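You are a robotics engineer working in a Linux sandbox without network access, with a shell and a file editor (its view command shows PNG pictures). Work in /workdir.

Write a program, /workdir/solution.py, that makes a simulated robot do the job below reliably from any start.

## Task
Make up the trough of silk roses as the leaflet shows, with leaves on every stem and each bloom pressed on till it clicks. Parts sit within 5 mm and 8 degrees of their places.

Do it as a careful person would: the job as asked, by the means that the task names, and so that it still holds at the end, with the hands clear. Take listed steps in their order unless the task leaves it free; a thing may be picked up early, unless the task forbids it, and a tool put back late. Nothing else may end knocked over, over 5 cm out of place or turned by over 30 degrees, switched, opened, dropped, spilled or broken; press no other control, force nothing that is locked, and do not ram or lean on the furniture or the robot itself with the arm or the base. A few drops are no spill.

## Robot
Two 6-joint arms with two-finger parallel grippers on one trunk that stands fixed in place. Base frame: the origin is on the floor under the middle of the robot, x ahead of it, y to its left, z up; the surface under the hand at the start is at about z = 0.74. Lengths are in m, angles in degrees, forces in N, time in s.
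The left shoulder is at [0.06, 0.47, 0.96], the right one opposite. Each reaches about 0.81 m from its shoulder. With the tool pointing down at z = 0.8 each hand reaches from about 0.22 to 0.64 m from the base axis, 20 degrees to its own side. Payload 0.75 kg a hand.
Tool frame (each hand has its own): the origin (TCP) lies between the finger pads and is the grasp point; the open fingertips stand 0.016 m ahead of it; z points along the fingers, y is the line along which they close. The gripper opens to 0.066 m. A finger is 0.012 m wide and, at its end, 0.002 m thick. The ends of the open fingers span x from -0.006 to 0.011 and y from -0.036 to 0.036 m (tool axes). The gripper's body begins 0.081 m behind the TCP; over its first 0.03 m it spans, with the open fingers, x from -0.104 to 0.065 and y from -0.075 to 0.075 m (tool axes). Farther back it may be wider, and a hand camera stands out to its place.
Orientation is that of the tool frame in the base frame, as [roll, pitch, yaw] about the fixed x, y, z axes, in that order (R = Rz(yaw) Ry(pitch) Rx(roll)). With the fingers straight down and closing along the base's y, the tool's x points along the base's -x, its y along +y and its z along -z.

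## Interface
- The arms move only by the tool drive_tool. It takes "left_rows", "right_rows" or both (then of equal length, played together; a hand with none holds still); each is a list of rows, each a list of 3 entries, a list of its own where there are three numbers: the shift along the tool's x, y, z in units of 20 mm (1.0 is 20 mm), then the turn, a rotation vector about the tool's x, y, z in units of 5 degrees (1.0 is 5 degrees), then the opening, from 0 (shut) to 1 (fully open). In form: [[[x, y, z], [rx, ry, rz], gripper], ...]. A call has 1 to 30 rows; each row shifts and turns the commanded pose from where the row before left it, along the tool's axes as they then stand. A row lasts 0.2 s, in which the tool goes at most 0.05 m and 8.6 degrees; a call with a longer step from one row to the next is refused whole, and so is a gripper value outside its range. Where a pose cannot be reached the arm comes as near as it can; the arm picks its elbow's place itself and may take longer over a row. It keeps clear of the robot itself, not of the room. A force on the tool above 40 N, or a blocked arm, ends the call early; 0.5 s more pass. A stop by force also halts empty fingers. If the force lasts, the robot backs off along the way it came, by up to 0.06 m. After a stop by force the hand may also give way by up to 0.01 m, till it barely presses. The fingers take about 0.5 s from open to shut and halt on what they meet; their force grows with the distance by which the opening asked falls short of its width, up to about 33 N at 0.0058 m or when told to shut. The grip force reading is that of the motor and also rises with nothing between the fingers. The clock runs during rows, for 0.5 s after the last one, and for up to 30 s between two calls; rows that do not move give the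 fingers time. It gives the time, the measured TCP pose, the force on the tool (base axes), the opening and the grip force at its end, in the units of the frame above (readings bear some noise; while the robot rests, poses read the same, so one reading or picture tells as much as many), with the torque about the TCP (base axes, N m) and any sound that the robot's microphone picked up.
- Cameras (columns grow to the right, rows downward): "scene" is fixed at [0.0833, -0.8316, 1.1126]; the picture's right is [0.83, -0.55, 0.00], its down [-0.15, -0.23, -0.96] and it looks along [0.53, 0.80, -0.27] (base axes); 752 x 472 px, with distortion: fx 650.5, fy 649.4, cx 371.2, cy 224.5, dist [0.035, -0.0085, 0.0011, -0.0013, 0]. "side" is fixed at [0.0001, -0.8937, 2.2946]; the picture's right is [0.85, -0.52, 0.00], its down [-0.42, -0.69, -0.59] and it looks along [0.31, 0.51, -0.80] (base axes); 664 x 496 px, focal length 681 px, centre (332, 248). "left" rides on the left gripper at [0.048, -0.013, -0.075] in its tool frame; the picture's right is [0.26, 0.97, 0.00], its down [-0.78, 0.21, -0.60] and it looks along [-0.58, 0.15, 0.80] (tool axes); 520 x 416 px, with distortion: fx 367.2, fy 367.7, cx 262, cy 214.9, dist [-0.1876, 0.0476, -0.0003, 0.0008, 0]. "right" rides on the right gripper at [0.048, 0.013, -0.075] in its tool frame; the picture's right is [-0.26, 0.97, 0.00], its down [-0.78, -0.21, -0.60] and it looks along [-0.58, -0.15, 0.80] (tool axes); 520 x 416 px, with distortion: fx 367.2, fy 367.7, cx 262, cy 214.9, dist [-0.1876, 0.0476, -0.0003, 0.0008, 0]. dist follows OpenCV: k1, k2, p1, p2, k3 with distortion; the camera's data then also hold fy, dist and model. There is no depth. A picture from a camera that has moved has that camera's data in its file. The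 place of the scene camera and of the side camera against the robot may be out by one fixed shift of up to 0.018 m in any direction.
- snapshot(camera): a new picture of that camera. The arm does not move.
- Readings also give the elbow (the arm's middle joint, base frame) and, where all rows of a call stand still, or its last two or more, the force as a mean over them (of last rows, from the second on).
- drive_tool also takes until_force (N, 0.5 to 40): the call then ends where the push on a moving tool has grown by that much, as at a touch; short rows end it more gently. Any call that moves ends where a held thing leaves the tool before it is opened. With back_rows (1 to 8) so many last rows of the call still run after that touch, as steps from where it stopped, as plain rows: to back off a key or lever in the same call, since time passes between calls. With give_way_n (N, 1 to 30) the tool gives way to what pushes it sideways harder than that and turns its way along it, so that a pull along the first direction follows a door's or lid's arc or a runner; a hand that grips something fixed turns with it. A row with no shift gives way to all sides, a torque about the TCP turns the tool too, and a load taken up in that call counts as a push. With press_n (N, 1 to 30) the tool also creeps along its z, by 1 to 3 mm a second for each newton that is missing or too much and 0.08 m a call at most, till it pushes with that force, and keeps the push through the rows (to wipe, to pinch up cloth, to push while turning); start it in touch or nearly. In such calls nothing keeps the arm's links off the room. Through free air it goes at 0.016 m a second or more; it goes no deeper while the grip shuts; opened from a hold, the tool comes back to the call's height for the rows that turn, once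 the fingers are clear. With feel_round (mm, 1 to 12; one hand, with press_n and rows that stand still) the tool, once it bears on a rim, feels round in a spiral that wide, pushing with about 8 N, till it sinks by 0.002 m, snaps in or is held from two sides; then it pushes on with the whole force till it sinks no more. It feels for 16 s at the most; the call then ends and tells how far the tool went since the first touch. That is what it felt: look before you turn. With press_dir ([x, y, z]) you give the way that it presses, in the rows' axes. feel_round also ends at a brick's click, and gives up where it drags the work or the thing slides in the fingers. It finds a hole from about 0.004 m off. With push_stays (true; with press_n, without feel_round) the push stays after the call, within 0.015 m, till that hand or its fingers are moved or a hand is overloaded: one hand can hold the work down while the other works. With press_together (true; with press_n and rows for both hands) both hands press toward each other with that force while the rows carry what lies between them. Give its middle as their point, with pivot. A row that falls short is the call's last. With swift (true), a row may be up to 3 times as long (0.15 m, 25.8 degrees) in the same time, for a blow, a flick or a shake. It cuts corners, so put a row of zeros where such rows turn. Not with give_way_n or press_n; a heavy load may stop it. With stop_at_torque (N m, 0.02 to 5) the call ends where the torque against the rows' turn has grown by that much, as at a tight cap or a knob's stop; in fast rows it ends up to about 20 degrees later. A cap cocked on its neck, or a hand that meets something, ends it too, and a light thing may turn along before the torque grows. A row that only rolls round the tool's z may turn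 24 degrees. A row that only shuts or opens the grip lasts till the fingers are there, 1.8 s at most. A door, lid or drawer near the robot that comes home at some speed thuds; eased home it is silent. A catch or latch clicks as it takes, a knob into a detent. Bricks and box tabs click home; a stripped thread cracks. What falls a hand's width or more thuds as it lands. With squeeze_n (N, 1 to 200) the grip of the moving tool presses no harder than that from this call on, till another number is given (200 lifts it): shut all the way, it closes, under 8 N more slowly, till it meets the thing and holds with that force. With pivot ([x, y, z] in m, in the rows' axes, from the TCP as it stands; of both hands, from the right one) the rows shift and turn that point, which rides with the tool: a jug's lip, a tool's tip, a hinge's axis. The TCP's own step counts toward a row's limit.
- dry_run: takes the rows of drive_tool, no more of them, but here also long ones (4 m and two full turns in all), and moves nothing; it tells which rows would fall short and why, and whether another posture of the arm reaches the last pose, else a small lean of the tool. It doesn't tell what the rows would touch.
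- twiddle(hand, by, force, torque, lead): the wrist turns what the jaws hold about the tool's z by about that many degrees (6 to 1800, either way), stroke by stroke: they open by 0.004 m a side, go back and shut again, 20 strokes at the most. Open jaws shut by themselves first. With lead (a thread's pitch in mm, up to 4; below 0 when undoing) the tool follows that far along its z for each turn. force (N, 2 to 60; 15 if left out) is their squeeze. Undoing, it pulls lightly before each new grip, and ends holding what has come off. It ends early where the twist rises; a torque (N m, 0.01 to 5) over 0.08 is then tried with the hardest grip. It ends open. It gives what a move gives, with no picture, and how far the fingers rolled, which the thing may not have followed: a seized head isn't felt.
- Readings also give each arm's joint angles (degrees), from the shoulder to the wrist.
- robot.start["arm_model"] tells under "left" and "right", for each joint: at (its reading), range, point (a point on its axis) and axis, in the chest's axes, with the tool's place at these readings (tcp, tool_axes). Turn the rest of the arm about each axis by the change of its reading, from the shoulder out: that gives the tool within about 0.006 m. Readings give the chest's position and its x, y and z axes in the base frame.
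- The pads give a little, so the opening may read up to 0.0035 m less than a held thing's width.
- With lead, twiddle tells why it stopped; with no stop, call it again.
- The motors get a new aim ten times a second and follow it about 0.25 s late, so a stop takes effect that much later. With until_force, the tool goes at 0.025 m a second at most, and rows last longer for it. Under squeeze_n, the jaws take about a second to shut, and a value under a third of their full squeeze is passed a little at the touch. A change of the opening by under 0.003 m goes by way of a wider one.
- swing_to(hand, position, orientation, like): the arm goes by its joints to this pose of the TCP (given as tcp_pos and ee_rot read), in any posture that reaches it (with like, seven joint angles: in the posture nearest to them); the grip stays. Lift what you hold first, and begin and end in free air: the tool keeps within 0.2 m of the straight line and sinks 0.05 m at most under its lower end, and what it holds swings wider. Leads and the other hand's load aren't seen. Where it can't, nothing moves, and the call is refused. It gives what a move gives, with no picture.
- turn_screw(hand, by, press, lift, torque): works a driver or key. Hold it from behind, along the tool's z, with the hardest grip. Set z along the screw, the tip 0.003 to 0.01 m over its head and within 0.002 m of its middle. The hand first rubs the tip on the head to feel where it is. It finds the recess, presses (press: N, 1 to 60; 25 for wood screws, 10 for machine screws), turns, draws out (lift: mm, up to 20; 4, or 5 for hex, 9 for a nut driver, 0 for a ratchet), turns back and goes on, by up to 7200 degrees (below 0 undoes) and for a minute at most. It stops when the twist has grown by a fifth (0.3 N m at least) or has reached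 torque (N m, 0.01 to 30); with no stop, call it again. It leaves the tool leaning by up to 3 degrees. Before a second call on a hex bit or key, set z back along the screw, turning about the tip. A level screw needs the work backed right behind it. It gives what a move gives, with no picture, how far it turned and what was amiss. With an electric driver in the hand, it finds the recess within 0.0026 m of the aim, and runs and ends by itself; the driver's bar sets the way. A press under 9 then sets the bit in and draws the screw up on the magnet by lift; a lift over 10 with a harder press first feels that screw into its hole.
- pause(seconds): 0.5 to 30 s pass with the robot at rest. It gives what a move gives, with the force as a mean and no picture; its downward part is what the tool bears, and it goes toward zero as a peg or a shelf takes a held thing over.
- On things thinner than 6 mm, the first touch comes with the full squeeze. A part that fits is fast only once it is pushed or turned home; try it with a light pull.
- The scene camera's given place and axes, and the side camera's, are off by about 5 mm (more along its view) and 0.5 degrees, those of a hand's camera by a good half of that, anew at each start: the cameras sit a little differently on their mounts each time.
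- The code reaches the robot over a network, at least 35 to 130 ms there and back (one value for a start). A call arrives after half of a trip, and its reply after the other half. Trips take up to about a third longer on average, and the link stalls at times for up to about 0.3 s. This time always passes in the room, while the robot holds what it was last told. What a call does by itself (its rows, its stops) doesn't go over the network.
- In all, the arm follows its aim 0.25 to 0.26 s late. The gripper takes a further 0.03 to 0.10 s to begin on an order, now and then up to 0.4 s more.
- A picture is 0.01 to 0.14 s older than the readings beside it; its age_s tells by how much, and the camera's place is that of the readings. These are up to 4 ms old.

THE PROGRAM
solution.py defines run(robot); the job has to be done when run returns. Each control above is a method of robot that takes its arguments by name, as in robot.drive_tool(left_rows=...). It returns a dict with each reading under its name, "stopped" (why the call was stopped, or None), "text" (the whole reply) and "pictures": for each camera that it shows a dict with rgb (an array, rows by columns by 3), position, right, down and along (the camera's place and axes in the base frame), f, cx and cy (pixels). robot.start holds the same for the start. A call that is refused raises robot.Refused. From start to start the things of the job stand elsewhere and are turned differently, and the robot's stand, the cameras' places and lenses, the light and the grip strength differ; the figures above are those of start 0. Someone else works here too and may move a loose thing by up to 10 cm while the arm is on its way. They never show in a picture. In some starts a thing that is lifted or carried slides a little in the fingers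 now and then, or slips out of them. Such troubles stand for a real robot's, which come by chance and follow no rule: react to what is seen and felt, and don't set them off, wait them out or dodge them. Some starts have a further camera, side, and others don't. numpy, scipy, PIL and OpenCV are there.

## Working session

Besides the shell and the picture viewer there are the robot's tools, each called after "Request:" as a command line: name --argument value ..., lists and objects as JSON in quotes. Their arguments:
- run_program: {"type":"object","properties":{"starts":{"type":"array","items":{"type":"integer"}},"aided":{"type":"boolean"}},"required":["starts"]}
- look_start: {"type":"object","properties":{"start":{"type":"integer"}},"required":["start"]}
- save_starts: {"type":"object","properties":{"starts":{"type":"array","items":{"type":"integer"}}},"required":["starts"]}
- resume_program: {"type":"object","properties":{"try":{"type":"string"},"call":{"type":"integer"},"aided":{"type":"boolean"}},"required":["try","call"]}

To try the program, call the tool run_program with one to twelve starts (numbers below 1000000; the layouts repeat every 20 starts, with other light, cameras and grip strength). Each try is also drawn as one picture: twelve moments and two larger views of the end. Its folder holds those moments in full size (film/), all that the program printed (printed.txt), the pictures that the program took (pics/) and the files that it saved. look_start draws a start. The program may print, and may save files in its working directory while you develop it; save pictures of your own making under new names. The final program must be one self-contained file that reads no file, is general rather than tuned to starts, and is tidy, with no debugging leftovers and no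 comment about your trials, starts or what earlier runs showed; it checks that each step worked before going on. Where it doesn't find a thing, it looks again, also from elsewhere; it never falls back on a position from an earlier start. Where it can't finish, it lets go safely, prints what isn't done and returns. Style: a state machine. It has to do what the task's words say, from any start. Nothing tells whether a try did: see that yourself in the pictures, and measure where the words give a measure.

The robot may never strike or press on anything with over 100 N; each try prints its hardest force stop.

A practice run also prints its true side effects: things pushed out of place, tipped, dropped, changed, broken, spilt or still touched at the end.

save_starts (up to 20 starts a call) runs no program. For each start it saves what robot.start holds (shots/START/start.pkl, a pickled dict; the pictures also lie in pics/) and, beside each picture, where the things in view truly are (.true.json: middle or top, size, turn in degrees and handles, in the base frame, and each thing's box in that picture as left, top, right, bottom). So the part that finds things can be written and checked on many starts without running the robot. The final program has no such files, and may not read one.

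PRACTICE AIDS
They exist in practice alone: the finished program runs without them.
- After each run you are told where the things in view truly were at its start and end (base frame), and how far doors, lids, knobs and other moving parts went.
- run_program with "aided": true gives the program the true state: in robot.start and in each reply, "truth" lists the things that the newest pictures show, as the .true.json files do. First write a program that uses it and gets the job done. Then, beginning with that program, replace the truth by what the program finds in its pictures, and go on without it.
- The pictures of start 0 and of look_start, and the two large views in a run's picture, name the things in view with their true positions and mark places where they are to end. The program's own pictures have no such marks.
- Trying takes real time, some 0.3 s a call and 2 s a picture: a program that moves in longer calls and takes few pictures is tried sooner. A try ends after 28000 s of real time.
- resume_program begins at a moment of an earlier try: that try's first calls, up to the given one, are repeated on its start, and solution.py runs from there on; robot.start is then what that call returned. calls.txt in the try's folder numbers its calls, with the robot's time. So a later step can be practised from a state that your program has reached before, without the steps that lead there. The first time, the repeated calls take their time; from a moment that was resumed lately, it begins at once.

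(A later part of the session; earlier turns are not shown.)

```bash
cd /workdir; cat src/c_view.py src/d_cal.py
```

```text
# ---------------------------------------------------------------- pictures

class View:
    """A picture of a hand's camera, placed in the room by its arm's calibration."""

    def __init__(self, arm, picture):
        self.arm, self.width = arm, arm.width
        self.rgb = picture["rgb"].astype(np.float32)
        self.K = np.array([[picture["f"], 0, picture["cx"]],
                           [0, picture.get("fy", picture["f"]), picture["cy"]], [0, 0, 1.0]])
        self.dist = np.array(picture.get("dist", np.zeros(5)), float)
        R = orthonormal(np.column_stack([picture[k] for k in ("right", "down", "along")])) @ arm.mount[1].T
        self.q = arm.solve(picture["position"] - R @ arm.mount[0], R, true=False)[0]
        self.place()

    @cached_property
    def clear(self):
        """1 where the picture shows anything but the black hands."""
        high = self.rgb.max(2)
        black = np.float32((high < 95) & (high - self.rgb.min(2) < 0.3 * high + 4))
        return 1 - cv2.dilate(cv2.morphologyEx(black, cv2.MORPH_OPEN, np.ones((5, 5))), np.ones((7, 7)))

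    @cached_property
    def green(self):
        return greenness(cv2.GaussianBlur(self.rgb, (0, 0), 0.7))

    def place(self):
        self.p, self.R = self.arm.camera(self.q)

    def pixels(self, x):
        """Pixels of points given in the camera's axes."""
        z = np.maximum(x[..., 2], 1e-4)
        a, b = x[..., 0] / z, x[..., 1] / z
        r2 = a * a + b * b
        k1, k2, p1, p2, _ = self.dist
        gain = 1 + k1 * r2 + k2 * r2 * r2
        u = np.stack([a * gain + 2 * p1 * a * b + p2 * (r2 + 2 * a * a),
                      b * gain + p1 * (r2 + 2 * b * b) + 2 * p2 * a * b], -1)
        return np.where((r2 < 2)[..., None], u * self.K[[0, 1], [0, 1]] + self.K[:2, 2], -99)

    def project(self, points):
        return self.pixels((points - self.p) @ self.R)

    def sample(self, points, image=None):
        """What the picture shows at a 2-D array of points; 0 outside the picture."""
        u = self.project(points).astype(np.float32)
        return cv2.remap(self.rgb if image is None else image, u[..., 0], u[..., 1], cv2.INTER_LINEAR)


def greenness(rgb):
    """0 for grey, wood, petals and the black hands; 1 for stems and leaves."""
    r, g, b = np.moveaxis(rgb, -1, 0)
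    return np.clip(((2 * g - r - b) / (r + g + b + 25) - 0.085) / 0.09, 0, 1)


def at_pixels(image, u):
    return map_coordinates(image, [u[..., 1], u[..., 0]], order=1, mode="nearest")


def peak(score):
    """The highest place of a 2-D score, between its cells; None at the border."""
    i, j = np.unravel_index(score.argmax(), score.shape)
    if not (0 < i < score.shape[0] - 1 and 0 < j < score.shape[1] - 1):
        return None
    lines = score[i - 1:i + 2, j], score[i, j - 1:j + 2]
    return np.array([i, j]) + [0.5 * (a - c) / min(a - 2 * b + c, -1e-9) for a, b, c in lines]


# Outer radius, brightness around it, the mix of colours in which a ring shows best, and how far out it is looked at.
RING_LOOK = {"eyelet": (0.0066, 0.3, [0, 0, 1], 0.0095), "hub": (0.0062, 0.45, [0, 0.4, 0.6], 0.0095),
             "bore": (0.0062, 0.6, [0, 0.4, 0.6], 0.0045)}


def ring_template(kind, step):
    outer, around, _, reach = RING_LOOK[kind]
    k = np.arange(-int(reach / step), int(reach / step) + 1) * step
    r = np.hypot(k[:, None], k)
    beyond = lambda radius: np.clip((r - radius) / 0.0014 + 0.5, 0, 1)
    return (beyond(0.0034) + beyond(outer) * (around - 1)).astype(np.float32)


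def find_rings(view, kind, z, near=None, radius=0.03):
    """Middles of the holder's eyelets or of the whorls' hubs, taken to lie level at height z."""
    height = view.p[2] - z
    reach = min(height / np.tan(22 * DEG), np.sqrt(max(0.55 ** 2 - height ** 2, 0)))
    middle, half = (view.p, reach) if near is None else (near, radius + 0.01)
    if half < 0.015 or height < 0.02:
        return []
    x, y = (np.arange(c - half, c + half, 0.001) for c in middle[:2])
    grey = view.rgb @ np.float32(RING_LOOK[kind][2])
    template = ring_template(kind, 0.001)
    score = cv2.matchTemplate(view.sample(grid(x, y, z), grey), template, cv2.TM_CCOEFF_NORMED)
    circles = np.array([heading(a) for a in range(0, 360, 15)]) * np.c_[[0.0012, 0.005, RING_LOOK[kind][3]]][..., None]
    fine, found = np.arange(-28, 29) * 0.0004, []
    for i, j in np.argwhere((score > 0.5) & (score == maximum_filter(score, 9))) + len(template) // 2:
        c = np.array([x[i], y[j], z])
        hole, ring, around = view.sample(c + circles) + 6
        green = around[:, 1] > 1.08 * np.maximum(around[:, 0], around[:, 2])
        white = np.median(ring[:, 0]) > 1.75 * np.median(around[:, 0])
        if (np.hypot(*(c - view.p)[:2]) > reach or green.mean() < 0.85 or white != (kind == "eyelet")
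                or np.percentile(ring[:, 1], 10) < 1.15 * hole[:, 1].mean()):
            continue
        close = cv2.matchTemplate(view.sample(c + grid(fine, fine, 0), grey), ring_template(kind, 0.0004),
                                  cv2.TM_CCOEFF_NORMED)
        best = peak(close)
        if best is not None and close.max() > 0.7:
            found.append(c + np.r_[(best - (len(close) - 1) / 2) * 0.0004, 0])
    return found


# ---------------------------------------------------------------- calibration

# Three straight outline edges of a finger, as (tool x, outward from the pad, tool z) at both ends.
FINGER_EDGES = 0.001 * np.array([[[8.5, 3.63, 12.76], [15.52, 17.86, -21.03]],
                                 [[7.4, 0.13, 15.48], [-0.04, -0.02, 15.18]],
                                 [[-3.0, 0.38, 11.58], [-21.16, 5.43, -39.47]]])
RING_HEIGHT = {"eyelet": HOLDER_HEIGHT, "hub": WHORL_HEIGHT}


def finger_points(width):
    along = np.linspace(0, 1, 14)[:, None]
    edge = FINGER_EDGES[:, :1] + along * (FINGER_EDGES[:, 1:] - FINGER_EDGES[:, :1]) + [0, width / 2, 0]
    return np.stack([edge, edge * [1, -1, 1]])


def fit_mount(arm, views):
    """Find the camera's seat on the hand from the open fingers' outline; gives its information matrix."""
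    view = views[0]
    image = cv2.GaussianBlur(np.max([v.rgb.mean(2) for v in views], 0), (0, 0), 0.7)
    points, free = finger_points(view.width), np.r_[CAM_SHIFT, CAM_TURN]

    def project(x, e):
        return view.pixels((x - arm.mount[0] - e[:3]) @ rot(e[3:]) @ arm.mount[1])

    e = np.zeros(6)
    for span in (30, 15, 8, 4, 3):
        u = project(points, e)
        normal = unit(np.gradient(u, axis=2))[..., ::-1] * [1, -1]
        inside = project(points.mean((1, 2), keepdims=True) * [1, 1, 0], e)
        normal *= np.sign(((u - inside) * normal).sum(-1))[:, :, :1, None]
        steps = np.arange(-span, span + 0.01, 0.25)
        line = u[..., None, :] + normal[..., None, :] * steps[:, None]
        dark, light = (at_pixels(image, line + s * normal[..., None, :]) for s in (-1, 1))
        rise = (light - dark) * (dark < 130)
        share = np.maximum(rise - 0.6 * rise.max(-1, keepdims=True), 0) + 1e-9
        offset = (share * steps).sum(-1) / share.sum(-1)
        seen = (rise.max(-1) > 25) & (u > 4).all(-1) & (u < np.array(image.shape[::-1]) - 5).all(-1)
        J = np.stack([((project(points, e + 1e-6 * d) - u) * normal).sum(-1)[seen] for d in np.eye(6)], -1) / 1e-6
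        step = np.zeros(6)
        for _ in range(8):
            trust = 1 / (1 + ((offset[seen] - J @ step) / (span / 5)) ** 2)
            information = (J.T * trust) @ J
            prior = np.diag(ERROR_SPREAD[free] ** -2)
            step = np.linalg.solve(information + prior, (J.T * trust) @ offset[seen] - prior @ e)
        e += step
    arm.error[free] = e
    return e, information + prior


class Landmarks:
    """Rings seen from many postures; adjusts their places and the arms' errors together."""

    def __init__(self, arms, board):
        self.arms, self.board = arms, board
        self.kinds, self.places, self.sightings, self.mounts = [], [], [], {}

    def note(self, view, index, point):
        self.sightings.append((view, index, unit((point - view.p) @ view.R)))

    def match(self, view, found, gate, known):
        """Tie a view's rings to known landmarks by their common shift; the others become new ones."""
        def pairs(shift):
            return [(i, k) for i, (kind, point) in enumerate(found) for k in known
                    if self.kinds[k] == kind and np.hypot(*(self.places[k] - point - shift)[:2]) < min(gate, 0.012)]

        shifts = [self.places[k] - point for _, point in found for k in known]
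        shifts = [s for s in shifts if np.hypot(*s[:2]) < gate] + [np.zeros(3)]
        shift = max(shifts, key=lambda s: len(pairs(s)) - np.hypot(*s[:2]) / 0.03)
        tied = dict(pairs(shift))
        for i, (kind, point) in enumerate(found):
            if i not in tied and all(np.hypot(*(self.places[k] - point - shift)[:2]) > 0.025 for k in known):
                tied[i] = len(self.places)
                self.kinds.append(kind)
                self.places.append(point + shift)
            if i in tied:
                self.note(view, tied[i], point)
        return set(tied.values())

    def equations(self):
        """Misses in pixels of all sightings, and their slopes by each unknown."""
        n = len(ERROR_SPREAD)
        J = np.zeros((len(self.sightings), 3, 2 * n + 1 + 3 * len(self.places)))
        miss, slopes = np.zeros((len(self.sightings), 3)), {}
        for row, (view, k, ray) in enumerate(self.sightings):
            arm = view.arm
            if view not in slopes:
                view.place()
                _, R, points, axes = arm.true_chain(view.q)
                turn = np.vstack([axes, np.zeros((3, 3)), R.T, np.zeros((3, 3)), np.eye(3)[:2]])
                about = np.vstack([points, [view.p] * 9, points[[1, 1]]])
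                shift = cross(turn, view.p - about)
                shift[CAM_SHIFT], shift[FOOT_SHIFT] = R.T, np.eye(3)
                slopes[view] = shift, turn
            shift, turn = slopes[view]
            sight = self.places[k] - view.p
            across = (np.eye(3) - np.outer(ray, ray)) @ view.R.T * view.K[0, 0] / np.linalg.norm(sight)
            miss[row] = across @ sight
            first = n * HANDS.index(arm.hand)
            J[row, :, first:first + n] = -across @ (shift + cross(turn, sight)).T
            J[row, :, 2 * n + 1 + 3 * k:2 * n + 4 + 3 * k] = across
        return miss, J

    def adjust(self, rounds, scale):
        """Gauss-Newton steps; gives the misses before the last one."""
        n = len(ERROR_SPREAD)
        for _ in range(rounds):
            miss, J = self.equations()
            size = np.linalg.norm(miss, axis=1)
            trust = 1 / np.sqrt(1 + (size / scale) ** 2) / 0.3
            A, b = (J * trust[:, None, None]).reshape(-1, J.shape[2]), (miss * trust[:, None]).ravel()
            H, g = A.T @ A, A.T @ b
            for i, hand in enumerate(HANDS):
                prior, mean, own = np.diag(ERROR_SPREAD ** -2), np.zeros(n), slice(i * n, i * n + n)
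                mean[6:12], prior[6:12, 6:12] = self.mounts[hand]
                H[own, own] += prior
                g[own] += prior @ (self.arms[hand].error - mean)
            H[2 * n:, 2 * n:] += np.eye(len(H) - 2 * n) / 0.1 ** 2
            for k, (kind, place) in enumerate(zip(self.kinds, self.places)):
                level = np.zeros(len(H))
                level[[2 * n, 2 * n + 3 + 3 * k]] = np.array([-1, 1]) / 0.0003
                H += np.outer(level, level)
                g += level * (place[2] - self.board - RING_HEIGHT[kind]) / 0.0003
            step = -np.linalg.solve(H, g)
            for i, hand in enumerate(HANDS):
                self.arms[hand].error += step[i * n:i * n + n]
            self.board += step[2 * n]
            self.places = list(np.reshape(self.places, (-1, 3)) + step[2 * n + 1:].reshape(-1, 3))
        self.information = H
        return size

    def rings_in(self, view):
        view.place()
        return [(kind, c) for kind, height in RING_HEIGHT.items()
                for c in find_rings(view, kind, self.board + height)]

    def calibrate(self, views):
        """Each arm alone first, then both on the same landmarks. Gives the misses in pixels."""
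        for arm in self.arms.values():
            arm.error[:] = 0
            self.mounts[arm.hand] = fit_mount(arm, [v for v in views if v.arm is arm])
        own = {hand: set() for hand in HANDS}
        for view in views:
            own[view.arm.hand] |= self.match(view, self.rings_in(view), 0.04, own[view.arm.hand])
            if self.sightings:
                self.adjust(3, 10)
        left, right = ([k for k in own[hand] if self.kinds[k] == "eyelet"] for hand in HANDS)
        gaps = {(a, b): self.places[a] - self.places[b] for a in left for b in right}
        twins = max(([pair for pair, gap in gaps.items() if np.linalg.norm(gap - shift) < 0.012]
                     for shift in gaps.values() if np.linalg.norm(shift) < 0.05), key=len, default=[])
        if len(twins) < 3:
            return np.array([np.inf])
        same = {b: a for a, b in twins}
        self.sightings = [(view, same.get(k, k), ray) for view, k, ray in self.sightings]
        self.adjust(3, 100)
        self.adjust(4, 2)
        self.kinds, self.places, self.sightings = [], [], []
        for view in views:
            self.match(view, self.rings_in(view), 0.005, range(len(self.places)))
        return self.adjust(5, 0.7)
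```

```bash
cd /workdir; cat src/e_find.py
```

```text
# ---------------------------------------------------------------- parts

def ring_of_balls(radius, z, size):
    return np.array([[*(radius * heading(a) + z * UP), size] for a in range(0, 360, 40)])


def upright_frame(axis):
    """A part's own axes; for a lying part, x points down."""
    return frame(axis, heading(0) if abs(axis[2]) > 0.9 else -UP)


class Part:
    """A stem, whorl or bloom, by the middle of its lower end and its axis; in the tool's frame while held."""

    def __init__(self, kind, sort, base, axis=UP):
        self.kind, self.sort, self.base, self.axis = kind, sort, base, axis
        self.arm = self.grip = self.slot = None
        if kind == "stem":
            self.length = STEM_LENGTH[sort]
            self.shape = chain_of_balls(0.003 * UP, (self.length - 0.003) * UP, 0.004, 0.006)
            self.rod = (STEM_RADIUS, 0.004, self.length - PIN_LENGTH)
        elif kind == "whorl":
            self.length = WHORL_HEIGHT
            self.shape = np.vstack([ring_of_balls(0.02, 0.003, 0.006), [0, 0, 0.01, 0.008]])
            self.rod = (HUB_RADIUS, 0.009, 0.0175)
        else:
            self.length = BLOOM_HEIGHT
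            self.shape = np.vstack([ring_of_balls(0.016, 0.029, 0.01), [0, 0, 0.029, 0.012], [0, 0, 0.008, 0.008]])
            self.rod = (CALYX_RADIUS, 0.001, 0.011)

    def __str__(self):
        return f"{self.sort} {self.kind}"

    def line(self):
        if self.arm is None:
            return self.base, self.axis
        p, R = self.arm.pose()
        return p + R @ self.base, R @ self.axis

    def put(self, base, axis):
        p, R = (np.zeros(3), np.eye(3)) if self.arm is None else self.arm.pose()
        self.base, self.axis = R.T @ (base - p), R.T @ unit(axis)

    def change_hands(self, arm, grip=None):
        line = self.line()
        self.arm, self.grip = arm, grip
        self.put(*line)

    def balls(self):
        return placed(self.shape, self.base, upright_frame(self.axis))


# ---------------------------------------------------------------- measuring a part that is about where expected

STEP = 0.0004    # m a cell, across a rod


def rod_evidence(patch, radius):
    """How much each cell looks like the middle of a green rod: an edge on both sides, green between."""
    patch = cv2.GaussianBlur(patch, (0, 0), 0.8)
    edge = np.abs(np.gradient(np.sqrt(patch + 4), axis=1)).max(-1)
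    edge = edge / (edge + 0.25)
    cells, rows = np.arange(patch.shape[1], dtype=np.float32), np.arange(len(patch), dtype=np.float32)
    left, right = (cv2.remap(edge, *np.meshgrid(cells + np.float32(s * radius / STEP), rows), cv2.INTER_LINEAR)
                   for s in (-1, 1))
    return np.sqrt(left * right) * cv2.blur(greenness(patch), (int(1.4 * radius / STEP) | 1, 1))


def find_rod(view, low, high, radius, reach, lean):
    """The line of a rod near a guess as this view sees it: its ends, the way across, and the score."""
    length = np.linalg.norm(high - low)
    slants = int(lean * length / 2 / STEP) + 1
    margin = int(radius / STEP) + slants + 3
    side, n = unit(cross(high - low, view.p - low)), int(reach / STEP) + margin
    line = np.linspace(low, high, int(length / 0.001) + 2)
    evidence = rod_evidence(view.sample(line[:, None] + np.outer(np.arange(-n, n + 1) * STEP, side)), radius)
    rows, cells = evidence.shape
    score = np.array([cv2.warpAffine(evidence, np.float32([[1, 2 * k / (rows - 1), -k], [0, 1, 0]]), (cells, rows),
                                     flags=cv2.INTER_LINEAR | cv2.WARP_INVERSE_MAP).mean(0)
                      for k in range(-slants, slants + 1)])[:, margin:-margin]
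    best = peak(np.pad(score, ((1, 1), (0, 0)), constant_values=0))
    if best is None:
        return low, high, side, 0.0
    slant, offset = (best - [slants + 1, n - margin]) * STEP
    return low + (offset - slant) * side, high + (offset + slant) * side, side, score.max()


def find_end(view, end, outward, radius, reach):
    """Where a green rod ends, near a guess on its line; None where that can't be seen."""
    sight = unit(end - view.p)
    side = unit(cross(outward, sight))
    along = np.arange(-reach - 0.004, reach + 0.004, STEP)
    flanks = np.array([-1, 1]) * max(radius - 0.0017, 0.0003)
    points = end + along[:, None, None] * outward + np.outer(flanks, side)
    green, clear = view.sample(points, view.green).min(1), view.sample(points, view.clear).mean(1)
    step = np.convolve(green, np.repeat([-0.1, 0.1], 10), "valid")
    k = step.argmax() + 10
    if step.max() < 0.6 or clear[k + 6:k + 12].sum() < 3:
        return None
    face = np.sqrt(radius ** 2 - flanks[0] ** 2) / np.tan(np.arccos(abs(sight @ outward)))
    return end + (along[k] - STEP / 2 - face) * outward


def sight_part(view, part, reach, lean, end=None, hidden=0.0):
    """What a view tells of a part's line: (height on it, point seen, direction measured, its error)."""
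    base, axis = part.line()
    radius, first, last = part.rod
    first = max(first, hidden)
    low, high, side, score = find_rod(view, base + first * axis, base + last * axis, radius, reach, lean)
    if score < 0.2:
        return []
    error = 0.0002 + 0.001 * np.linalg.norm(view.p - base) * (1 if part.kind == "stem" else 2)
    found = [(first, low, side, error), (last, high, side, error)]
    if end is not None:
        height, outward = (part.length, axis) if end == "top" else (0, -axis)
        guess = base + height * axis
        guess = guess + side * ((low + (high - low) * (height - first) / (last - first) - guess) @ side)
        point = find_end(view, guess, outward, 0.0016 if part.kind == "stem" else radius, 1.5 * reach)
        if point is not None:
            point += outward * (0.0015 if (part.kind, end) == ("stem", "base") else 0)    # the foot's point is too thin to show
            found.append((height, point, unit(cross(side, point - view.p)), 2 * error))
    return found


def adjust_part(part, sightings, pivot, shift, tilt):
    """Move a part's line to agree with sightings; it may shift (at a height) and tilt by about the given amounts."""
    base, axis = part.line()
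    R = np.eye(3) if part.arm is None else part.arm.pose()[1]
    A = np.array([np.r_[way @ R, (height - pivot) * way @ R] / error for height, _, way, error in sightings])
    b = np.array([(point - base - height * axis) @ way / error for height, point, way, error in sightings])
    prior = np.diag(np.r_[shift, tilt] ** -2.0)
    prior[3:, 3:] += 1e8 * np.outer(axis @ R, axis @ R)
    change = np.zeros(6)
    for scale in (100, 6, 3, 3):
        trust = 1 / (1 + ((b - A @ change) / scale) ** 2)
        change = np.linalg.solve((A.T * trust) @ A + prior, (A.T * trust) @ b)
    turned = unit(axis + R @ change[3:])
    part.put(base + R @ change[:3] + pivot * (axis - turned), turned)


def adjust_row(views, holes, spread):
    """The holder's six holes, from the eyelets seen near a guess that is good to about `spread`."""
    A, b = [], []
    for view in views:
        for ring in find_rings(view, "eyelet", holes[:, 2].mean(), holes.mean(0), 0.175):
            k = np.linalg.norm(holes - ring, axis=1).argmin()
            if np.linalg.norm(holes[k] - ring) < 0.022:
                error = 0.0002 + 0.0015 * np.linalg.norm(ring - view.p)
                for way in frame(unit(ring - view.p), UP).T[:2]:
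                    A.append(np.r_[(1 - k / 5) * way, k / 5 * way] / error)
                    b.append((ring - holes[k]) @ way / error)
    if not A:
        return holes, 0
    A, b, along = np.array(A), np.array(b), unit(holes[5] - holes[0])
    prior = np.diag(np.tile(spread, 2) ** -2.0) + 1e8 * np.outer(np.r_[along, -along], np.r_[along, -along])
    change = np.zeros(6)
    for scale in (100, 5, 2, 2):
        trust = 1 / (1 + ((b - A @ change) / scale) ** 2)
        change = np.linalg.solve((A.T * trust) @ A + prior, (A.T * trust) @ b)
    holes = holes + np.linspace(change[:3], change[3:], 6)
    return row_of_holes(holes.mean(0), holes[0] - holes[5]), len(b) // 2


def row_of_holes(middle, along):
    """Six holes, the leftmost first."""
    return middle + np.outer(np.arange(2.5, -3, -1) * HOLE_PITCH, unit(along) * np.sign(along[1]))


# ---------------------------------------------------------------- finding things anywhere on the table

def blend(views, points, image="rgb", elevations=(-90, 90)):
    """The mean of what the views show at some points, and how many of them see each point."""
    total, count = 0, 0
    low, high = np.sin(np.array(elevations) * DEG)
    for view in views:
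        distance = np.linalg.norm(points - view.p, axis=-1)
        steep = (view.p[2] - points[..., 2]) / distance
        u = view.project(points).astype(np.float32)
        shown, clear = (cv2.remap(getattr(view, name), u[..., 0], u[..., 1], cv2.INTER_LINEAR)
                        for name in (image, "clear"))
        seen = np.float32((clear > 0.99) & (steep >= low) & (steep <= high) & (distance < 0.6))
        total, count = total + (shown.T * seen.T).T, count + seen
    return (total.T / np.maximum(count, 1).T).T, count


def summits(score, floor, apart):
    cells = np.argwhere((score > floor) & (score == maximum_filter(score, apart)))
    found = []
    for cell in sorted(cells, key=lambda c: -score[tuple(c)]):
        if all(np.abs(cell - other).max() > apart / 2 for other in found):
            found.append(cell)
    return [tuple(cell) for cell in found]


def table_grid(z, step):
    return grid(np.arange(0.28, 0.8, step), np.arange(-0.6, 0.6, step), z)


def clusters(points, radius):
    groups = []
    for point in points:
        near = [g for g in groups if np.linalg.norm(np.mean(g, 0) - point) < radius]
        near[0].append(point) if near else groups.append([point])
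    return [(np.median(g, 0), len(g)) for g in sorted(groups, key=len, reverse=True)]


def find_trough(views, board):
    """The holes as they will lie once the holder is in the trough: a light rim around a dark hollow."""
    def template(angle, step, size):
        cells = grid(*(np.arange(-n, n + 1) * step for n in size), 0) @ rot(UP * angle * DEG)
        beyond = np.abs(cells[..., :2]) - np.array(TROUGH_MOUTH) / 2
        weight = np.where(beyond.argmax(-1) == 0, 4, 1)
        rim, hollow = (weight * np.clip((0.004 - np.abs(beyond.max(-1) - at)) / step + 0.5, 0, 1) for at in (0.004, -0.004))
        return np.float32(rim / rim.sum() - hollow / hollow.sum())

    def brightness(points):
        image, count = blend(views, points, elevations=(33, 90))
        return np.float32(np.log(np.where(count > 1, image[..., 0], 130) + 20)), greenness(image)

    points = table_grid(board + TROUGH_HEIGHT, 0.003)
    grey, green = brightness(points)
    plain = 1 - cv2.dilate(np.float32(cv2.blur(green, (7, 7)) > 0.8), np.ones((5, 5)))
    scores = {a: cv2.filter2D(grey, -1, template(a, 0.003, (63, 63))) * plain for a in np.arange(0, 180, 1.5)}
    angle = max(scores, key=lambda a: scores[a].max())
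    middle = points[np.unravel_index(scores[angle].argmax(), grey.shape)]
    for _ in range(2):
        R = rot(UP * angle * DEG)
        grey = brightness(middle + grid(np.arange(-200, 201) * 0.001, np.arange(-40, 41) * 0.001, 0) @ R.T)[0]
        turns = np.arange(-1.5, 1.6, 0.25)
        score = np.array([cv2.matchTemplate(grey, template(a, 0.001, (192, 34)), cv2.TM_CCORR) for a in turns])
        k, i, _ = np.unravel_index(score.argmax(), score.shape)
        shift, turn = peak(score[k]), peak(score[:, i])
        if shift is None or turn is None or score.max() < 0.15:
            return None
        middle = middle + R @ np.r_[(shift - [8, 6]) * 0.001, 0]
        angle += turns[0] + 0.25 * turn[0]
    return row_of_holes(middle + (TROUGH_FLOOR + HOLDER_HEIGHT - TROUGH_HEIGHT) * UP, heading(angle))


def find_holder(views, z):
    """The holder's holes, taken to lie at height z."""
    rings = [c for c, _ in clusters([c for view in views for c in find_rings(view, "eyelet", z)], 0.008)]
    rows = [row_of_holes((a + b) / 2, a - b) for a in rings for b in rings
            if abs(np.linalg.norm(a - b) - 5 * HOLE_PITCH) < 0.01]
    rows = [row for row in rows if (cdist(row, rings).min(1) < 0.006).sum() >= 4]
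    return adjust_row(views, rows[0], [0.005, 0.005, 0.001])[0] if rows else None


def find_whorls(views, board):
    """Whorls that lie right side up."""
    hubs = clusters([c for view in views for c in find_rings(view, "hub", board + WHORL_HEIGHT)], 0.008)
    return [Part("whorl", "leaf", hub - WHORL_HEIGHT * UP) for hub, count in hubs if count > 1]


def stand_up(part, views, hidden=0.0):
    """Refine where an upright part stands; gives how many views saw it."""
    seen = [sight_part(view, part, 0.005, 0.03, hidden=hidden) for view in views
            if np.linalg.norm(view.p - part.base) < 0.45]
    if any(seen):
        adjust_part(part, sum(seen, []), part.rod[2], [0.004, 0.004, 1e-5], [1e-4] * 3)
    return sum(map(bool, seen))


def find_stems(views, board):
    """Stems that stand in their racks: columns that are green from every side."""
    points = table_grid(board + RACK_FLOOR, 0.002)
    layers = [blend(views, points + height * UP, "green") for height in (0.085, 0.105, 0.125)]
    found = []
    for cell in summits(cv2.blur(np.mean([green * (count > 2) for green, count in layers], 0), (2, 2)), 0.45, 9):
        stem = Part("stem", "short", points[cell])
        if stand_up(stem, views, 0.06) > 1:
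            heights = np.arange(0.05, 0.23, 0.001)
            green, count = blend(views, stem.base + heights[None, :, None] * UP, "green")
            length = heights[np.cumsum((green[0] - 0.6) * count[0]).argmax()]
            found += [Part("stem", sort, stem.base) for sort, full in STEM_LENGTH.items()
                      if abs(full - 0.003 - length) < 0.013 and green[0, heights < length].mean() > 0.8]
    return found


def petal_colour(rgb):
    ratio = (rgb[1] + 5) / (rgb[0] + 5)
    return "red" if ratio < 0.33 else "pink" if ratio < 0.74 else "cream"


def find_blooms(views, board):
    """Blooms that stand on their pegs: a small green calyx, and over it a disc of a hue of its own."""
    points = table_grid(board + PEG_HEIGHT + 0.005, 0.002)
    green, count = blend(views, points, "green", (8, 42))
    green *= count > 2
    around = np.array([heading(a) for a in range(0, 360, 15)]) * np.array([0.006, 0.012, 0.019, 0.03])[:, None, None]
    found = []
    for cell in summits(cv2.blur(green, (3, 3)) - 2 * cv2.blur(green, (21, 21)), 0.33, 15):
        bloom = Part("bloom", None, points[cell] - 0.005 * UP)
        rgb = blend(views, bloom.base + 0.029 * UP + around, elevations=(15, 90))[0]
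        hue = np.diff(np.log(rgb + 10))
        contrast = np.linalg.norm(hue[:3].mean(0) - hue[3], axis=-1)
        if np.median(contrast) > 0.035 and greenness(rgb[:3]).mean() < 0.15 and stand_up(bloom, views) > 1:
            bloom.sort = petal_colour(rgb[:2].mean((0, 1)))
            found.append(bloom)
    return found


def find_parts(views, board):
    """Stems, whorls and blooms; where two finds share a place, the plainer kind counts."""
    found = []
    for find in (find_stems, find_whorls, find_blooms):
        found += [part for part in find(views, board)
                  if part.kind != "bloom" or all(np.linalg.norm(part.base - other.base) > 0.045 for other in found)]
    return found
```

```bash
cd /workdir; cat src/g_rig.py src/h_plan.py
```

```text
# ---------------------------------------------------------------- motion

FAST, SLOW = 0.04, 0.008    # m a row
STRETCHED = 6 * DEG


def eased(length):
    """Shares of a way that is `length` full rows long, starting and ending gently."""
    n = int(np.ceil(length))
    ramp = 2 if length > 3 else 1 if length > 0.5 else 0
    k = np.arange(max(n, 1) + ramp)
    speed = np.minimum(np.minimum(k + 1, k[::-1] + 1), ramp + 1)
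    return np.cumsum(speed) / speed.sum()


class Trouble(Exception):
    """A step did not go as planned."""


class Rig:
    """Both arms and their cameras."""

    def __init__(self, robot):
        self.robot = robot
        self.arms = {hand: Arm(robot.start, hand) for hand in HANDS}
        self.sounds = []

    def take(self, reply):
        for arm in self.arms.values():
            arm.read(reply)
        return self.listen(reply)

    def listen(self, reply):
        self.sounds += [line for line in reply["text"].split("\n") if line.startswith("heard")]
        return reply

    def heard(self, *words):
        return any(word in sound for sound in self.sounds for word in words)

    def look(self, hand):
        return View(self.arms[hand], self.listen(self.robot.snapshot(camera=hand))["pictures"][hand])

    def anchor(self, hand, q=None):
        """Rows are steps from the commanded pose; a swing, on the spot if need be, makes that pose known."""
        arm = self.arms[hand]
        q = arm.q if q is None else q
        arm.aim(q + arm.lead(q, np.zeros(6)))
        p, R = arm.commanded
        angles = Rotation.from_matrix(R).as_euler("xyz", degrees=True)
        self.take(self.robot.swing_to(hand=hand, position=p.tolist(), orientation=angles.tolist(),
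                                      like=np.insert(q / DEG, 2, 0).tolist()))

    def sweep(self, hand, goal, q=None):
        """Postures on the way by the joints to another posture."""
        arm = self.arms[hand]
        q = arm.q if q is None else q
        poses = [arm.chain(q + share * (goal - q))[:2] for share in np.linspace(0, 1, 7)]
        rows = sum(max(np.linalg.norm(b[0] - a[0]) / FAST, np.linalg.norm(rotvec(a[1].T @ b[1])) / (7 * DEG))
                   for a, b in zip(poses, poses[1:]))
        return [q + share * (goal - q) for share in eased(rows)]

    def send(self, commands, **options):
        """Drive through joint commands, splitting steps that are too long for a row."""
        count = max(map(len, commands.values()))
        rows = {hand: [] for hand in commands}
        for k in range(count):
            steps = {h: (self.arms[h].command, c[min(k, len(c) - 1)]) for h, c in commands.items()}
            parts = 1
            for hand, (_, goal) in steps.items():
                (p0, R0), (p, R) = self.arms[hand].commanded, self.arms[hand].chain(goal)[:2]
                need = max(np.linalg.norm(p - p0) / 0.048, np.linalg.norm(rotvec(R0.T @ R)) / (8.2 * DEG))
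                parts = max(parts, int(np.ceil(need)))
            for hand, (first, goal) in steps.items():
                rows[hand] += self.arms[hand].rows(np.linspace(first, goal, parts + 1)[1:])
        for k in range(0, len(rows[hand]), 30):
            reply = self.take(self.robot.drive_tool(**{h + "_rows": r[k:k + 30] for h, r in rows.items()}, **options))
            if reply["stopped"] or "out of reach" in reply["text"]:
                for hand in commands:
                    self.anchor(hand)
                raise Trouble(reply["stopped"] or "out of reach")
        return reply

    def play(self, paths, free=True, **options):
        """Follow lists of postures, then leave each command in the middle of its joint's friction."""
        commands, senses, before = {}, {}, {}
        for hand, postures in paths.items():
            arm = self.arms[hand]
            led, senses[hand] = arm.commands(postures)
            commands[hand] = led + [led[-1], led[-1], postures[-1] + arm.lead(postures[-1], np.zeros(6))]
            before[hand] = arm.q
        reply = self.send(commands, **options)
        if free:
            for hand in paths:
                self.arms[hand].learn(before[hand], commands[hand][-2], senses[hand])
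        return reply

    def move(self, speed=FAST, free=True, **ways):
        """Go straight from pose to pose; two hands keep in step."""
        paths = {hand: [self.arms[hand].q] for hand in ways}
        for goals in zip(*ways.values()):
            starts = [self.arms[hand].pose(paths[hand][-1]) for hand in ways]
            legs = [(p - p0, rotvec(R0.T @ R)) for (p0, R0), (p, R) in zip(starts, goals)]
            for share in eased((np.linalg.norm(legs, axis=2) / [speed, 7 * DEG]).max()):
                for hand, (p0, R0), (shift, turn) in zip(ways, starts, legs):
                    q, short = self.arms[hand].solve(p0 + share * shift, R0 @ rot(share * turn), paths[hand][-1])
                    if short > 0.002:
                        raise Trouble(f"the {hand} arm can't reach {np.round(p0 + shift, 3)}")
                    paths[hand].append(q)
        return self.play({hand: path[1:] for hand, path in paths.items()}, free)

    def follow(self, hand, postures):
        """Go by the joints through some postures. Rows can't pass the stretched wrist; a swing can."""
        arm = self.arms[hand]
        path = [arm.q]
        for q in postures:
            path += self.sweep(hand, q, path[-1])
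        rows, stretched = [], False
        for q in path[1:]:
            if stretched or abs(q[4]) < STRETCHED:
                if rows:
                    self.play({hand: rows})
                rows, stretched = [], abs(q[4]) < STRETCHED
                if not stretched or any(np.allclose(q, corner) for corner in postures):
                    self.anchor(hand, q)
            else:
                rows.append(q)
        if rows:
            self.play({hand: rows})
        if np.abs(arm.q - path[-1]).max() > 20 * DEG:
            self.anchor(hand, path[-1])

    def settle(self, tolerance=0.0006, **poses):
        """Go to poses near by, and correct until the tools are really there."""
        for _ in range(4):
            self.move(SLOW, **{hand: [pose] for hand, pose in poses.items()})
            misses = [(self.arms[hand].pose()[0] - p) * [1, 1, 0.5] for hand, (p, _) in poses.items()]
            if np.linalg.norm(misses, axis=1).max() < tolerance:
                break
            tolerance *= 1.25

    def open(self, squeeze=None, **widths):
        for hand, width in widths.items():
            self.arms[hand].grip = float(np.clip(width / OPEN, 0, 1))
        options = {} if squeeze is None else {"squeeze_n": squeeze}
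        return self.send({hand: [self.arms[hand].command] * 2 for hand in widths}, **options)


# ---------------------------------------------------------------- planning

# Where along a part the fingers take it (below 0: from its top), with which point of the pads, the tool's
# dips against the part in order of liking, the opening to come with, the widths that mean a hold, the squeeze,
# and how far off the middle between the fingers the part may then lie.
Grip = namedtuple("Grip", "height point dips opening widths squeeze play")
SHAFT = Grip(0.076, (0.002, 0, 0.004), (22, 30, 14, 38), 0.026, (0.0012, 0.008), 200, 0.0004)
NECK = SHAFT._replace(height=-0.025)
HUB = Grip(0.016, (0.004, 0, 0.009), (42, 36, 50, 60), 0.03, (0.007, 0.016), 18, 0.0004)
PETALS = Grip(0.036, (0, 0, 0), (50, 42, 58, 35, 66), OPEN, (0.038, 0.057), 20, 0.002)
CALYX = Grip(0.0025, (0.004, 0, 0.009), (-12, -20), 0.026, (0.007, 0.015), 25, 0.0004)
# For each kind: the grip that fits it in place, and the two grips of a handover.
GRIPS = {"stem": (SHAFT, NECK, SHAFT), "whorl": (HUB, None, None), "bloom": (PETALS, PETALS, CALYX)}
# How far a part sinks from where it meets its seat until it is home.
TRAVEL = {"stem": HOLE_DEPTH, "whorl": COLLAR_BELOW_TOP, "bloom": PIN_LENGTH}
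HOVER, BACK_OFF, HOLDER_OPENING = 0.035, 0.055, 0.056
REST = np.array([15, -20, 110, 0, 65, 0]) * DEG

Choice = namedtuple("Choice", "cost what posture")
NO_CHOICE = Choice(np.inf, None, None)


def hold_of(part, grip, dip):
    """A part's base and axis in the frame of a tool that grips it."""
    axis = -np.array([np.cos(dip * DEG), 0, np.sin(dip * DEG)])
    return np.array(grip.point) - grip.height % part.length * axis, axis


def tool_for(hold, base, axis, spin):
    """The tool's pose that has a held part at a place, with the fingers turned by `spin` about the part."""
    R = upright_frame(axis) @ rot(UP * spin * DEG) @ frame(hold[1], UP).T
    return base - R @ hold[0], R


def row_frame(holes):
    return holes.mean(0), frame(UP, holes[0] - holes[5])


def on_row(hold, holes):
    """The pose of a tool that is given in the frame of a row of holes."""
    middle, R = row_frame(holes)
    return middle + R @ hold[0], R @ hold[1]


def raised(pose, height):
    return pose[0] + height * UP, pose[1]


def backed(pose, distance=BACK_OFF):
    return pose[0] - distance * pose[1][:, 2], pose[1]


def lookout(part, pose):
    """The pose from which a hand sees a part just before it takes it."""
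    return raised(backed(pose), 0.022 if part.kind == "whorl" else 0)


class Scene:
    """What is known to be on the table."""

    def __init__(self, board):
        self.board = board
        self.trough = self.holes = None
        self.parts, self.stands = [], np.zeros((0, 4))

    def fitted(self, kind, slot):
        return next((part for part in self.parts if (part.kind, part.slot) == (kind, slot)), None)

    def mouth(self, kind, slot):
        """Where a part's base meets its seat."""
        if kind == "stem":
            return self.holes[slot]
        stem = self.fitted("stem", slot)
        return stem.base + stem.length * stem.axis

    def note_stands(self):
        """The racks under the stems and the pegs under the blooms."""
        stems = [part.base for part in self.parts if part.kind == "stem"]
        racks = [[*(a + b) / 2 + 0.012 * UP, 0.028] for a in stems for b in stems if np.linalg.norm(a - b) < 0.085]
        pegs = [[*part.base - 0.002 * UP, 0.012] for part in self.parts if part.kind == "bloom"]
        self.stands = np.unique(np.reshape(racks + pegs, (-1, 4)), axis=0)

    def balls(self, skip=()):
        skipped = {id(thing) for thing in skip}
        found = [self.stands] + [part.balls() for part in self.parts if part.arm is None and id(part) not in skipped]
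        for holes, half, top, radius in ((self.trough, (0.188, 0.034), -0.017, 0.014), (self.holes, (0.175, 0.02), 0, 0.012)):
            if holes is not None and id(holes) not in skipped:
                x, y = (np.linspace(radius - h, h - radius, int(h / 0.009) + 1) for h in half)
                cells = np.vstack([grid(x, y, top - z).reshape(-1, 3) for z in (0.8 * radius, 0.036)])
                found.append(placed(np.c_[cells, np.full(len(cells), radius)], *row_frame(holes)))
        return np.vstack(found)


class Planner:
    """Chooses postures and ways that keep the arms clear of everything."""

    def __init__(self, rig, scene):
        self.rig, self.scene = rig, scene

    def load(self, arm):
        return [ball for part in self.scene.parts if part.arm is arm for ball in part.balls()]

    def other_arm(self, hand):
        arm = self.rig.arms[OTHER[hand]]
        return arm.balls(arm.q, arm.width, self.load(arm))

    def gaps(self, balls, obstacles):
        nearest = (cdist(balls[:, :3], obstacles[:, :3]) - obstacles[:, 3]).min(1)
        return np.minimum(nearest, balls[:, 2] - self.scene.board) - balls[:, 3]

    def rate(self, arm, poses, width, obstacles):
        """What it costs to work through some poses, and the posture for the first of them."""
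        postures, best = [arm.postures(*pose) for pose in poses], (np.inf, None)
        for first in postures[0] if all(postures) else []:
            way = np.array([min(some, key=lambda q: np.abs(q - first).max()) for some in postures])
            elbow, twist, wrist = np.abs(way + arm.error[ZERO])[:, 2:5].T / DEG
            cost = ((max(0, 26 - wrist.min()) / 10) ** 2 + (twist.max() / 130) ** 4 + (max(0, 50 - elbow.min()) / 14) ** 2
                    + np.abs(first - arm.q).max() / 6)
            if cost < best[0] and wrist.min() > 8 and np.ptp(way, axis=0).max() < 60 * DEG:
                gaps = np.min([self.gaps(arm.balls(q, width), obstacles) for q in way], 0)
                if gaps.min() > 0:
                    best = min(best, (cost + 3 * np.exp(-gaps / 0.004).sum(), first), key=lambda b: b[0])
        return best

    def best(self, hand, options, width, obstacles):
        """The best of some (cost, what, poses)."""
        best = NO_CHOICE
        for cost, what, poses in sorted(options, key=lambda option: option[0]):
            if cost >= best.cost:
                break
            extra, posture = self.rate(self.rig.arms[hand], poses, width, obstacles)
            if cost + extra < best.cost:
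                best = Choice(cost + extra, what, posture)
        return best

    def spins(self, hand, place):
        ahead = self.rig.arms[hand].azimuth(place)
        return [((turn / 70) ** 2, ahead + turn) for turn in range(-70, 71, 10)]

    def holder_grip(self, hand):
        """Where a hand takes its end of the holder, in the holder's frame."""
        scene, options = self.scene, []
        for offset in (0.15, 0.135, 0.12, 0.1):
            for dip in (60, 66, 72, 80):
                hold = np.array([SIDE[hand] * offset, 0, 0.002]), tool_axes(90 + 90 * SIDE[hand], dip)
                start, end = on_row(hold, scene.holes), on_row(hold, scene.trough)
                options.append((8 * (0.15 - offset) + (dip - 60) / 30, hold, [raised(start, 0.07), start, raised(end, 0.055), end]))
        return self.best(hand, options, HOLDER_OPENING, scene.balls([scene.holes, scene.trough]))

    def pick(self, hand, part, grip, dip):
        """How to turn the hand to take a part from where it is."""
        spins = self.spins(hand, part.base) if part.axis[2] > 0.9 else [(abs(s) / 20, s) for s in range(-45, 46, 15)]
        grasps = [(cost, spin, tool_for(hold_of(part, grip, dip), part.base, part.axis, spin)) for cost, spin in spins]
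        options = [(cost, spin, [lookout(part, pose), backed(pose, 0.025), pose, raised(pose, 0.05)])
                   for cost, spin, pose in grasps]
        return self.best(hand, options, grip.opening, self.scene.balls([part]))

    def fit(self, hand, kind, slot, grip, hold):
        """How to turn the hand to put a held part on its seat."""
        mouth, options = self.scene.mouth(kind, slot), []
        for cost, spin in self.spins(hand, mouth):
            pose = tool_for(hold, mouth, UP, spin)
            home = raised(pose, -TRAVEL[kind])
            options.append((cost, spin, [raised(pose, HOVER), pose, home, backed(home, 0.025), backed(home)]))
        return self.best(hand, options, grip.opening, self.scene.balls([self.scene.fitted("stem", slot)]))

    def fetch(self, parts, slot):
        """Which part to take for a seat, with which hand, grip, dip and spin, and whether to hand it over."""
        kind, best = parts[0].kind, NO_CHOICE
        direct, giving, taking = GRIPS[kind]
        ways = [(k / 4 + self.fit(hand, kind, slot, direct, hold_of(parts[0], direct, dip)).cost, hand, direct, dip, False)
                for hand in HANDS for k, dip in enumerate(direct.dips)]
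        for hand in HANDS if giving else ():
            onward = 4 + self.fit(OTHER[hand], kind, slot, taking, hold_of(parts[0], taking, taking.dips[0])).cost
            ways += [(onward + k / 4, hand, giving, dip, True) for k, dip in enumerate(giving.dips)]
        for cost, hand, grip, dip, passing in sorted(ways, key=lambda way: way[0]):
            for part in parts if cost < best.cost else ():
                pick = self.pick(hand, part, grip, dip)
                if cost + pick.cost < best.cost:
                    best = Choice(cost + pick.cost, (part, hand, grip, dip, pick.what, passing), pick.posture)
        return best

    def meeting(self, part, slot):
        """Where the holding hand offers a part, and the dip and spin with which the other takes it."""
        giver, grip, best = part.arm, GRIPS[part.kind][2], NO_CHOICE
        taker, obstacles = OTHER[giver.hand], self.scene.balls()
        dips = [(k / 4 + self.fit(taker, part.kind, slot, grip, hold_of(part, grip, dip)).cost, dip)
                for k, dip in enumerate(grip.dips)]
        height = self.scene.board + (0.11 if part.kind == "stem" else 0.2)
        for place in ([0.42, 0, height], [0.38, 0, height], [0.42, 0, height + 0.05]):
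            for spin in SIDE[taker] * np.array([70, 85]):
                cost, posture = self.rate(giver, [tool_for((part.base, part.axis), place, UP, spin)], OPEN, obstacles)
                if cost < best.cost:
                    grasps = [(dip_cost, (dip, -spin), tool_for(hold_of(part, grip, dip), place, UP, -spin))
                              for dip_cost, dip in dips]
                    take = self.best(taker, [(c, what, [backed(pose), pose]) for c, what, pose in grasps], grip.opening,
                                     np.vstack([obstacles, giver.balls(posture, giver.width)]))
                    if cost + take.cost < best.cost:
                        best = Choice(cost + take.cost, (*take.what, take.posture), posture)
        return best

    def outlook(self, hand, target, elevation, across=None, skip=(), keep_off=()):
        """A posture whose camera has a free view of a target, best at right angles to a given bearing."""
        arm, options = self.rig.arms[hand], []
        other = np.vstack([self.other_arm(hand), np.reshape(keep_off, (-1, 4))])
        screens = np.vstack([self.scene.balls(skip), other[np.linalg.norm(other[:, :3] - target, axis=1) > 0.03]])
        stems = np.vstack([np.ones((1, 4)) * [9, 9, 9, 0]] + [part.balls() for part in self.scene.parts if part.kind == "stem"
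                                                             and part.arm is None and part not in skip])
        for azimuth in arm.azimuth(target) + np.arange(-48, 49, 8):
            for distance, tilt in ((0.18, 28), (0.22, 28), (0.2, 40), (0.26, 28)):
                R = tool_axes(azimuth, elevation + tilt)
                p = target - distance * tool_axes(azimuth, elevation)[:, 2] - R @ (arm.mount[0] * [1, 0, 1])
                sight = unit(target - p - R @ arm.mount[0])
                before = gap(chain_of_balls(target - 0.02 * sight, target - 0.1 * sight, 0, 0.008), screens)
                behind = gap(chain_of_balls(target, target + 0.16 * sight * [1, 1, 0], 0, 0.008), stems)
                cost = 8 * (distance - 0.18) + 8 * np.exp(-max(before, 0) / 0.005) + 2 * np.exp(-max(behind, 0) / 0.005)
                options.append((cost + (0 if across is None else 3 * np.cos((azimuth - across) * DEG) ** 2), None, [(p, R)]))
        return self.best(hand, options, OPEN, np.vstack([self.scene.balls(), other + [0, 0, 0, 0.008]]))

    def route(self, hand, goal):
        """Postures to pass on a safe way to a goal, or None."""
        arm = self.rig.arms[hand]
        width, load = max(arm.width, arm.grip * OPEN), self.load(arm)
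        obstacles = np.vstack([self.scene.balls(), self.other_arm(hand)])
        ends = [(arm.pose(q)[0], self.gaps(arm.balls(q, width, load), obstacles).min()) for q in (arm.q, goal)]
        legs = {}

        def slack(a, b):
            """Room to spare along a leg; near the ends of the way less room is asked."""
            key = (a.tobytes(), b.tobytes())
            if key not in legs:
                legs[key] = np.inf
                for q in np.linspace(a, b, int(np.abs(b - a) @ [0.7, 0.7, 0.5, 0.15, 0.3, 0.1] / 0.02) + 2):
                    asked = min(0.022, *(room + 0.15 * np.linalg.norm(arm.pose(q)[0] - p) for p, room in ends)) - 0.003
                    legs[key] = min(legs[key], self.gaps(arm.balls(q, width, load), obstacles).min() - asked)
                    if legs[key] < 0:
                        break
            return legs[key]

        def asides(q):
            p, R = arm.pose(q)
            back = -heading(bearing(R[:, 2]))
            shifts = ((0.06, 0), (0.04, 0.07), (0.13, 0.03), (0, 0.08), (0.12, 0.12), (0.2, 0.06))
            reached = (arm.postures(p + up * UP + out * back, R) for up, out in shifts)
            return [[]] + [[min(some, key=lambda r: np.abs(r - q).max())] for some in reached if some]

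        def length(way):
            return sum(np.abs(b - a) @ [1, 1, 0.7, 0.15, 0.3, 0.1] + 0.2 for a, b in zip(way, way[1:]))

        ways = [[arm.q, *first, *middle, *last, goal]
                for first in asides(arm.q) for last in asides(goal) for middle in ([], [REST])]
        for way in sorted(ways, key=length):
            if min(room for _, room in ends[1:]) > -0.002 and all(slack(a, b) >= 0 for a, b in zip(way, way[1:])):
                return way[1:]
        return None

    def travel(self, hand, goal):
        """Go to a posture; the other arm makes room if it has to."""
        if goal is None:
            raise Trouble(f"no posture of the {hand} arm fits")
        way = self.route(hand, goal)
        if way is None and (aside := self.route(OTHER[hand], REST)) is not None:
            self.rig.follow(OTHER[hand], aside)
            way = self.route(hand, goal)
        if way is None:
            raise Trouble(f"no free way for the {hand} arm")
        self.rig.follow(hand, way)
```

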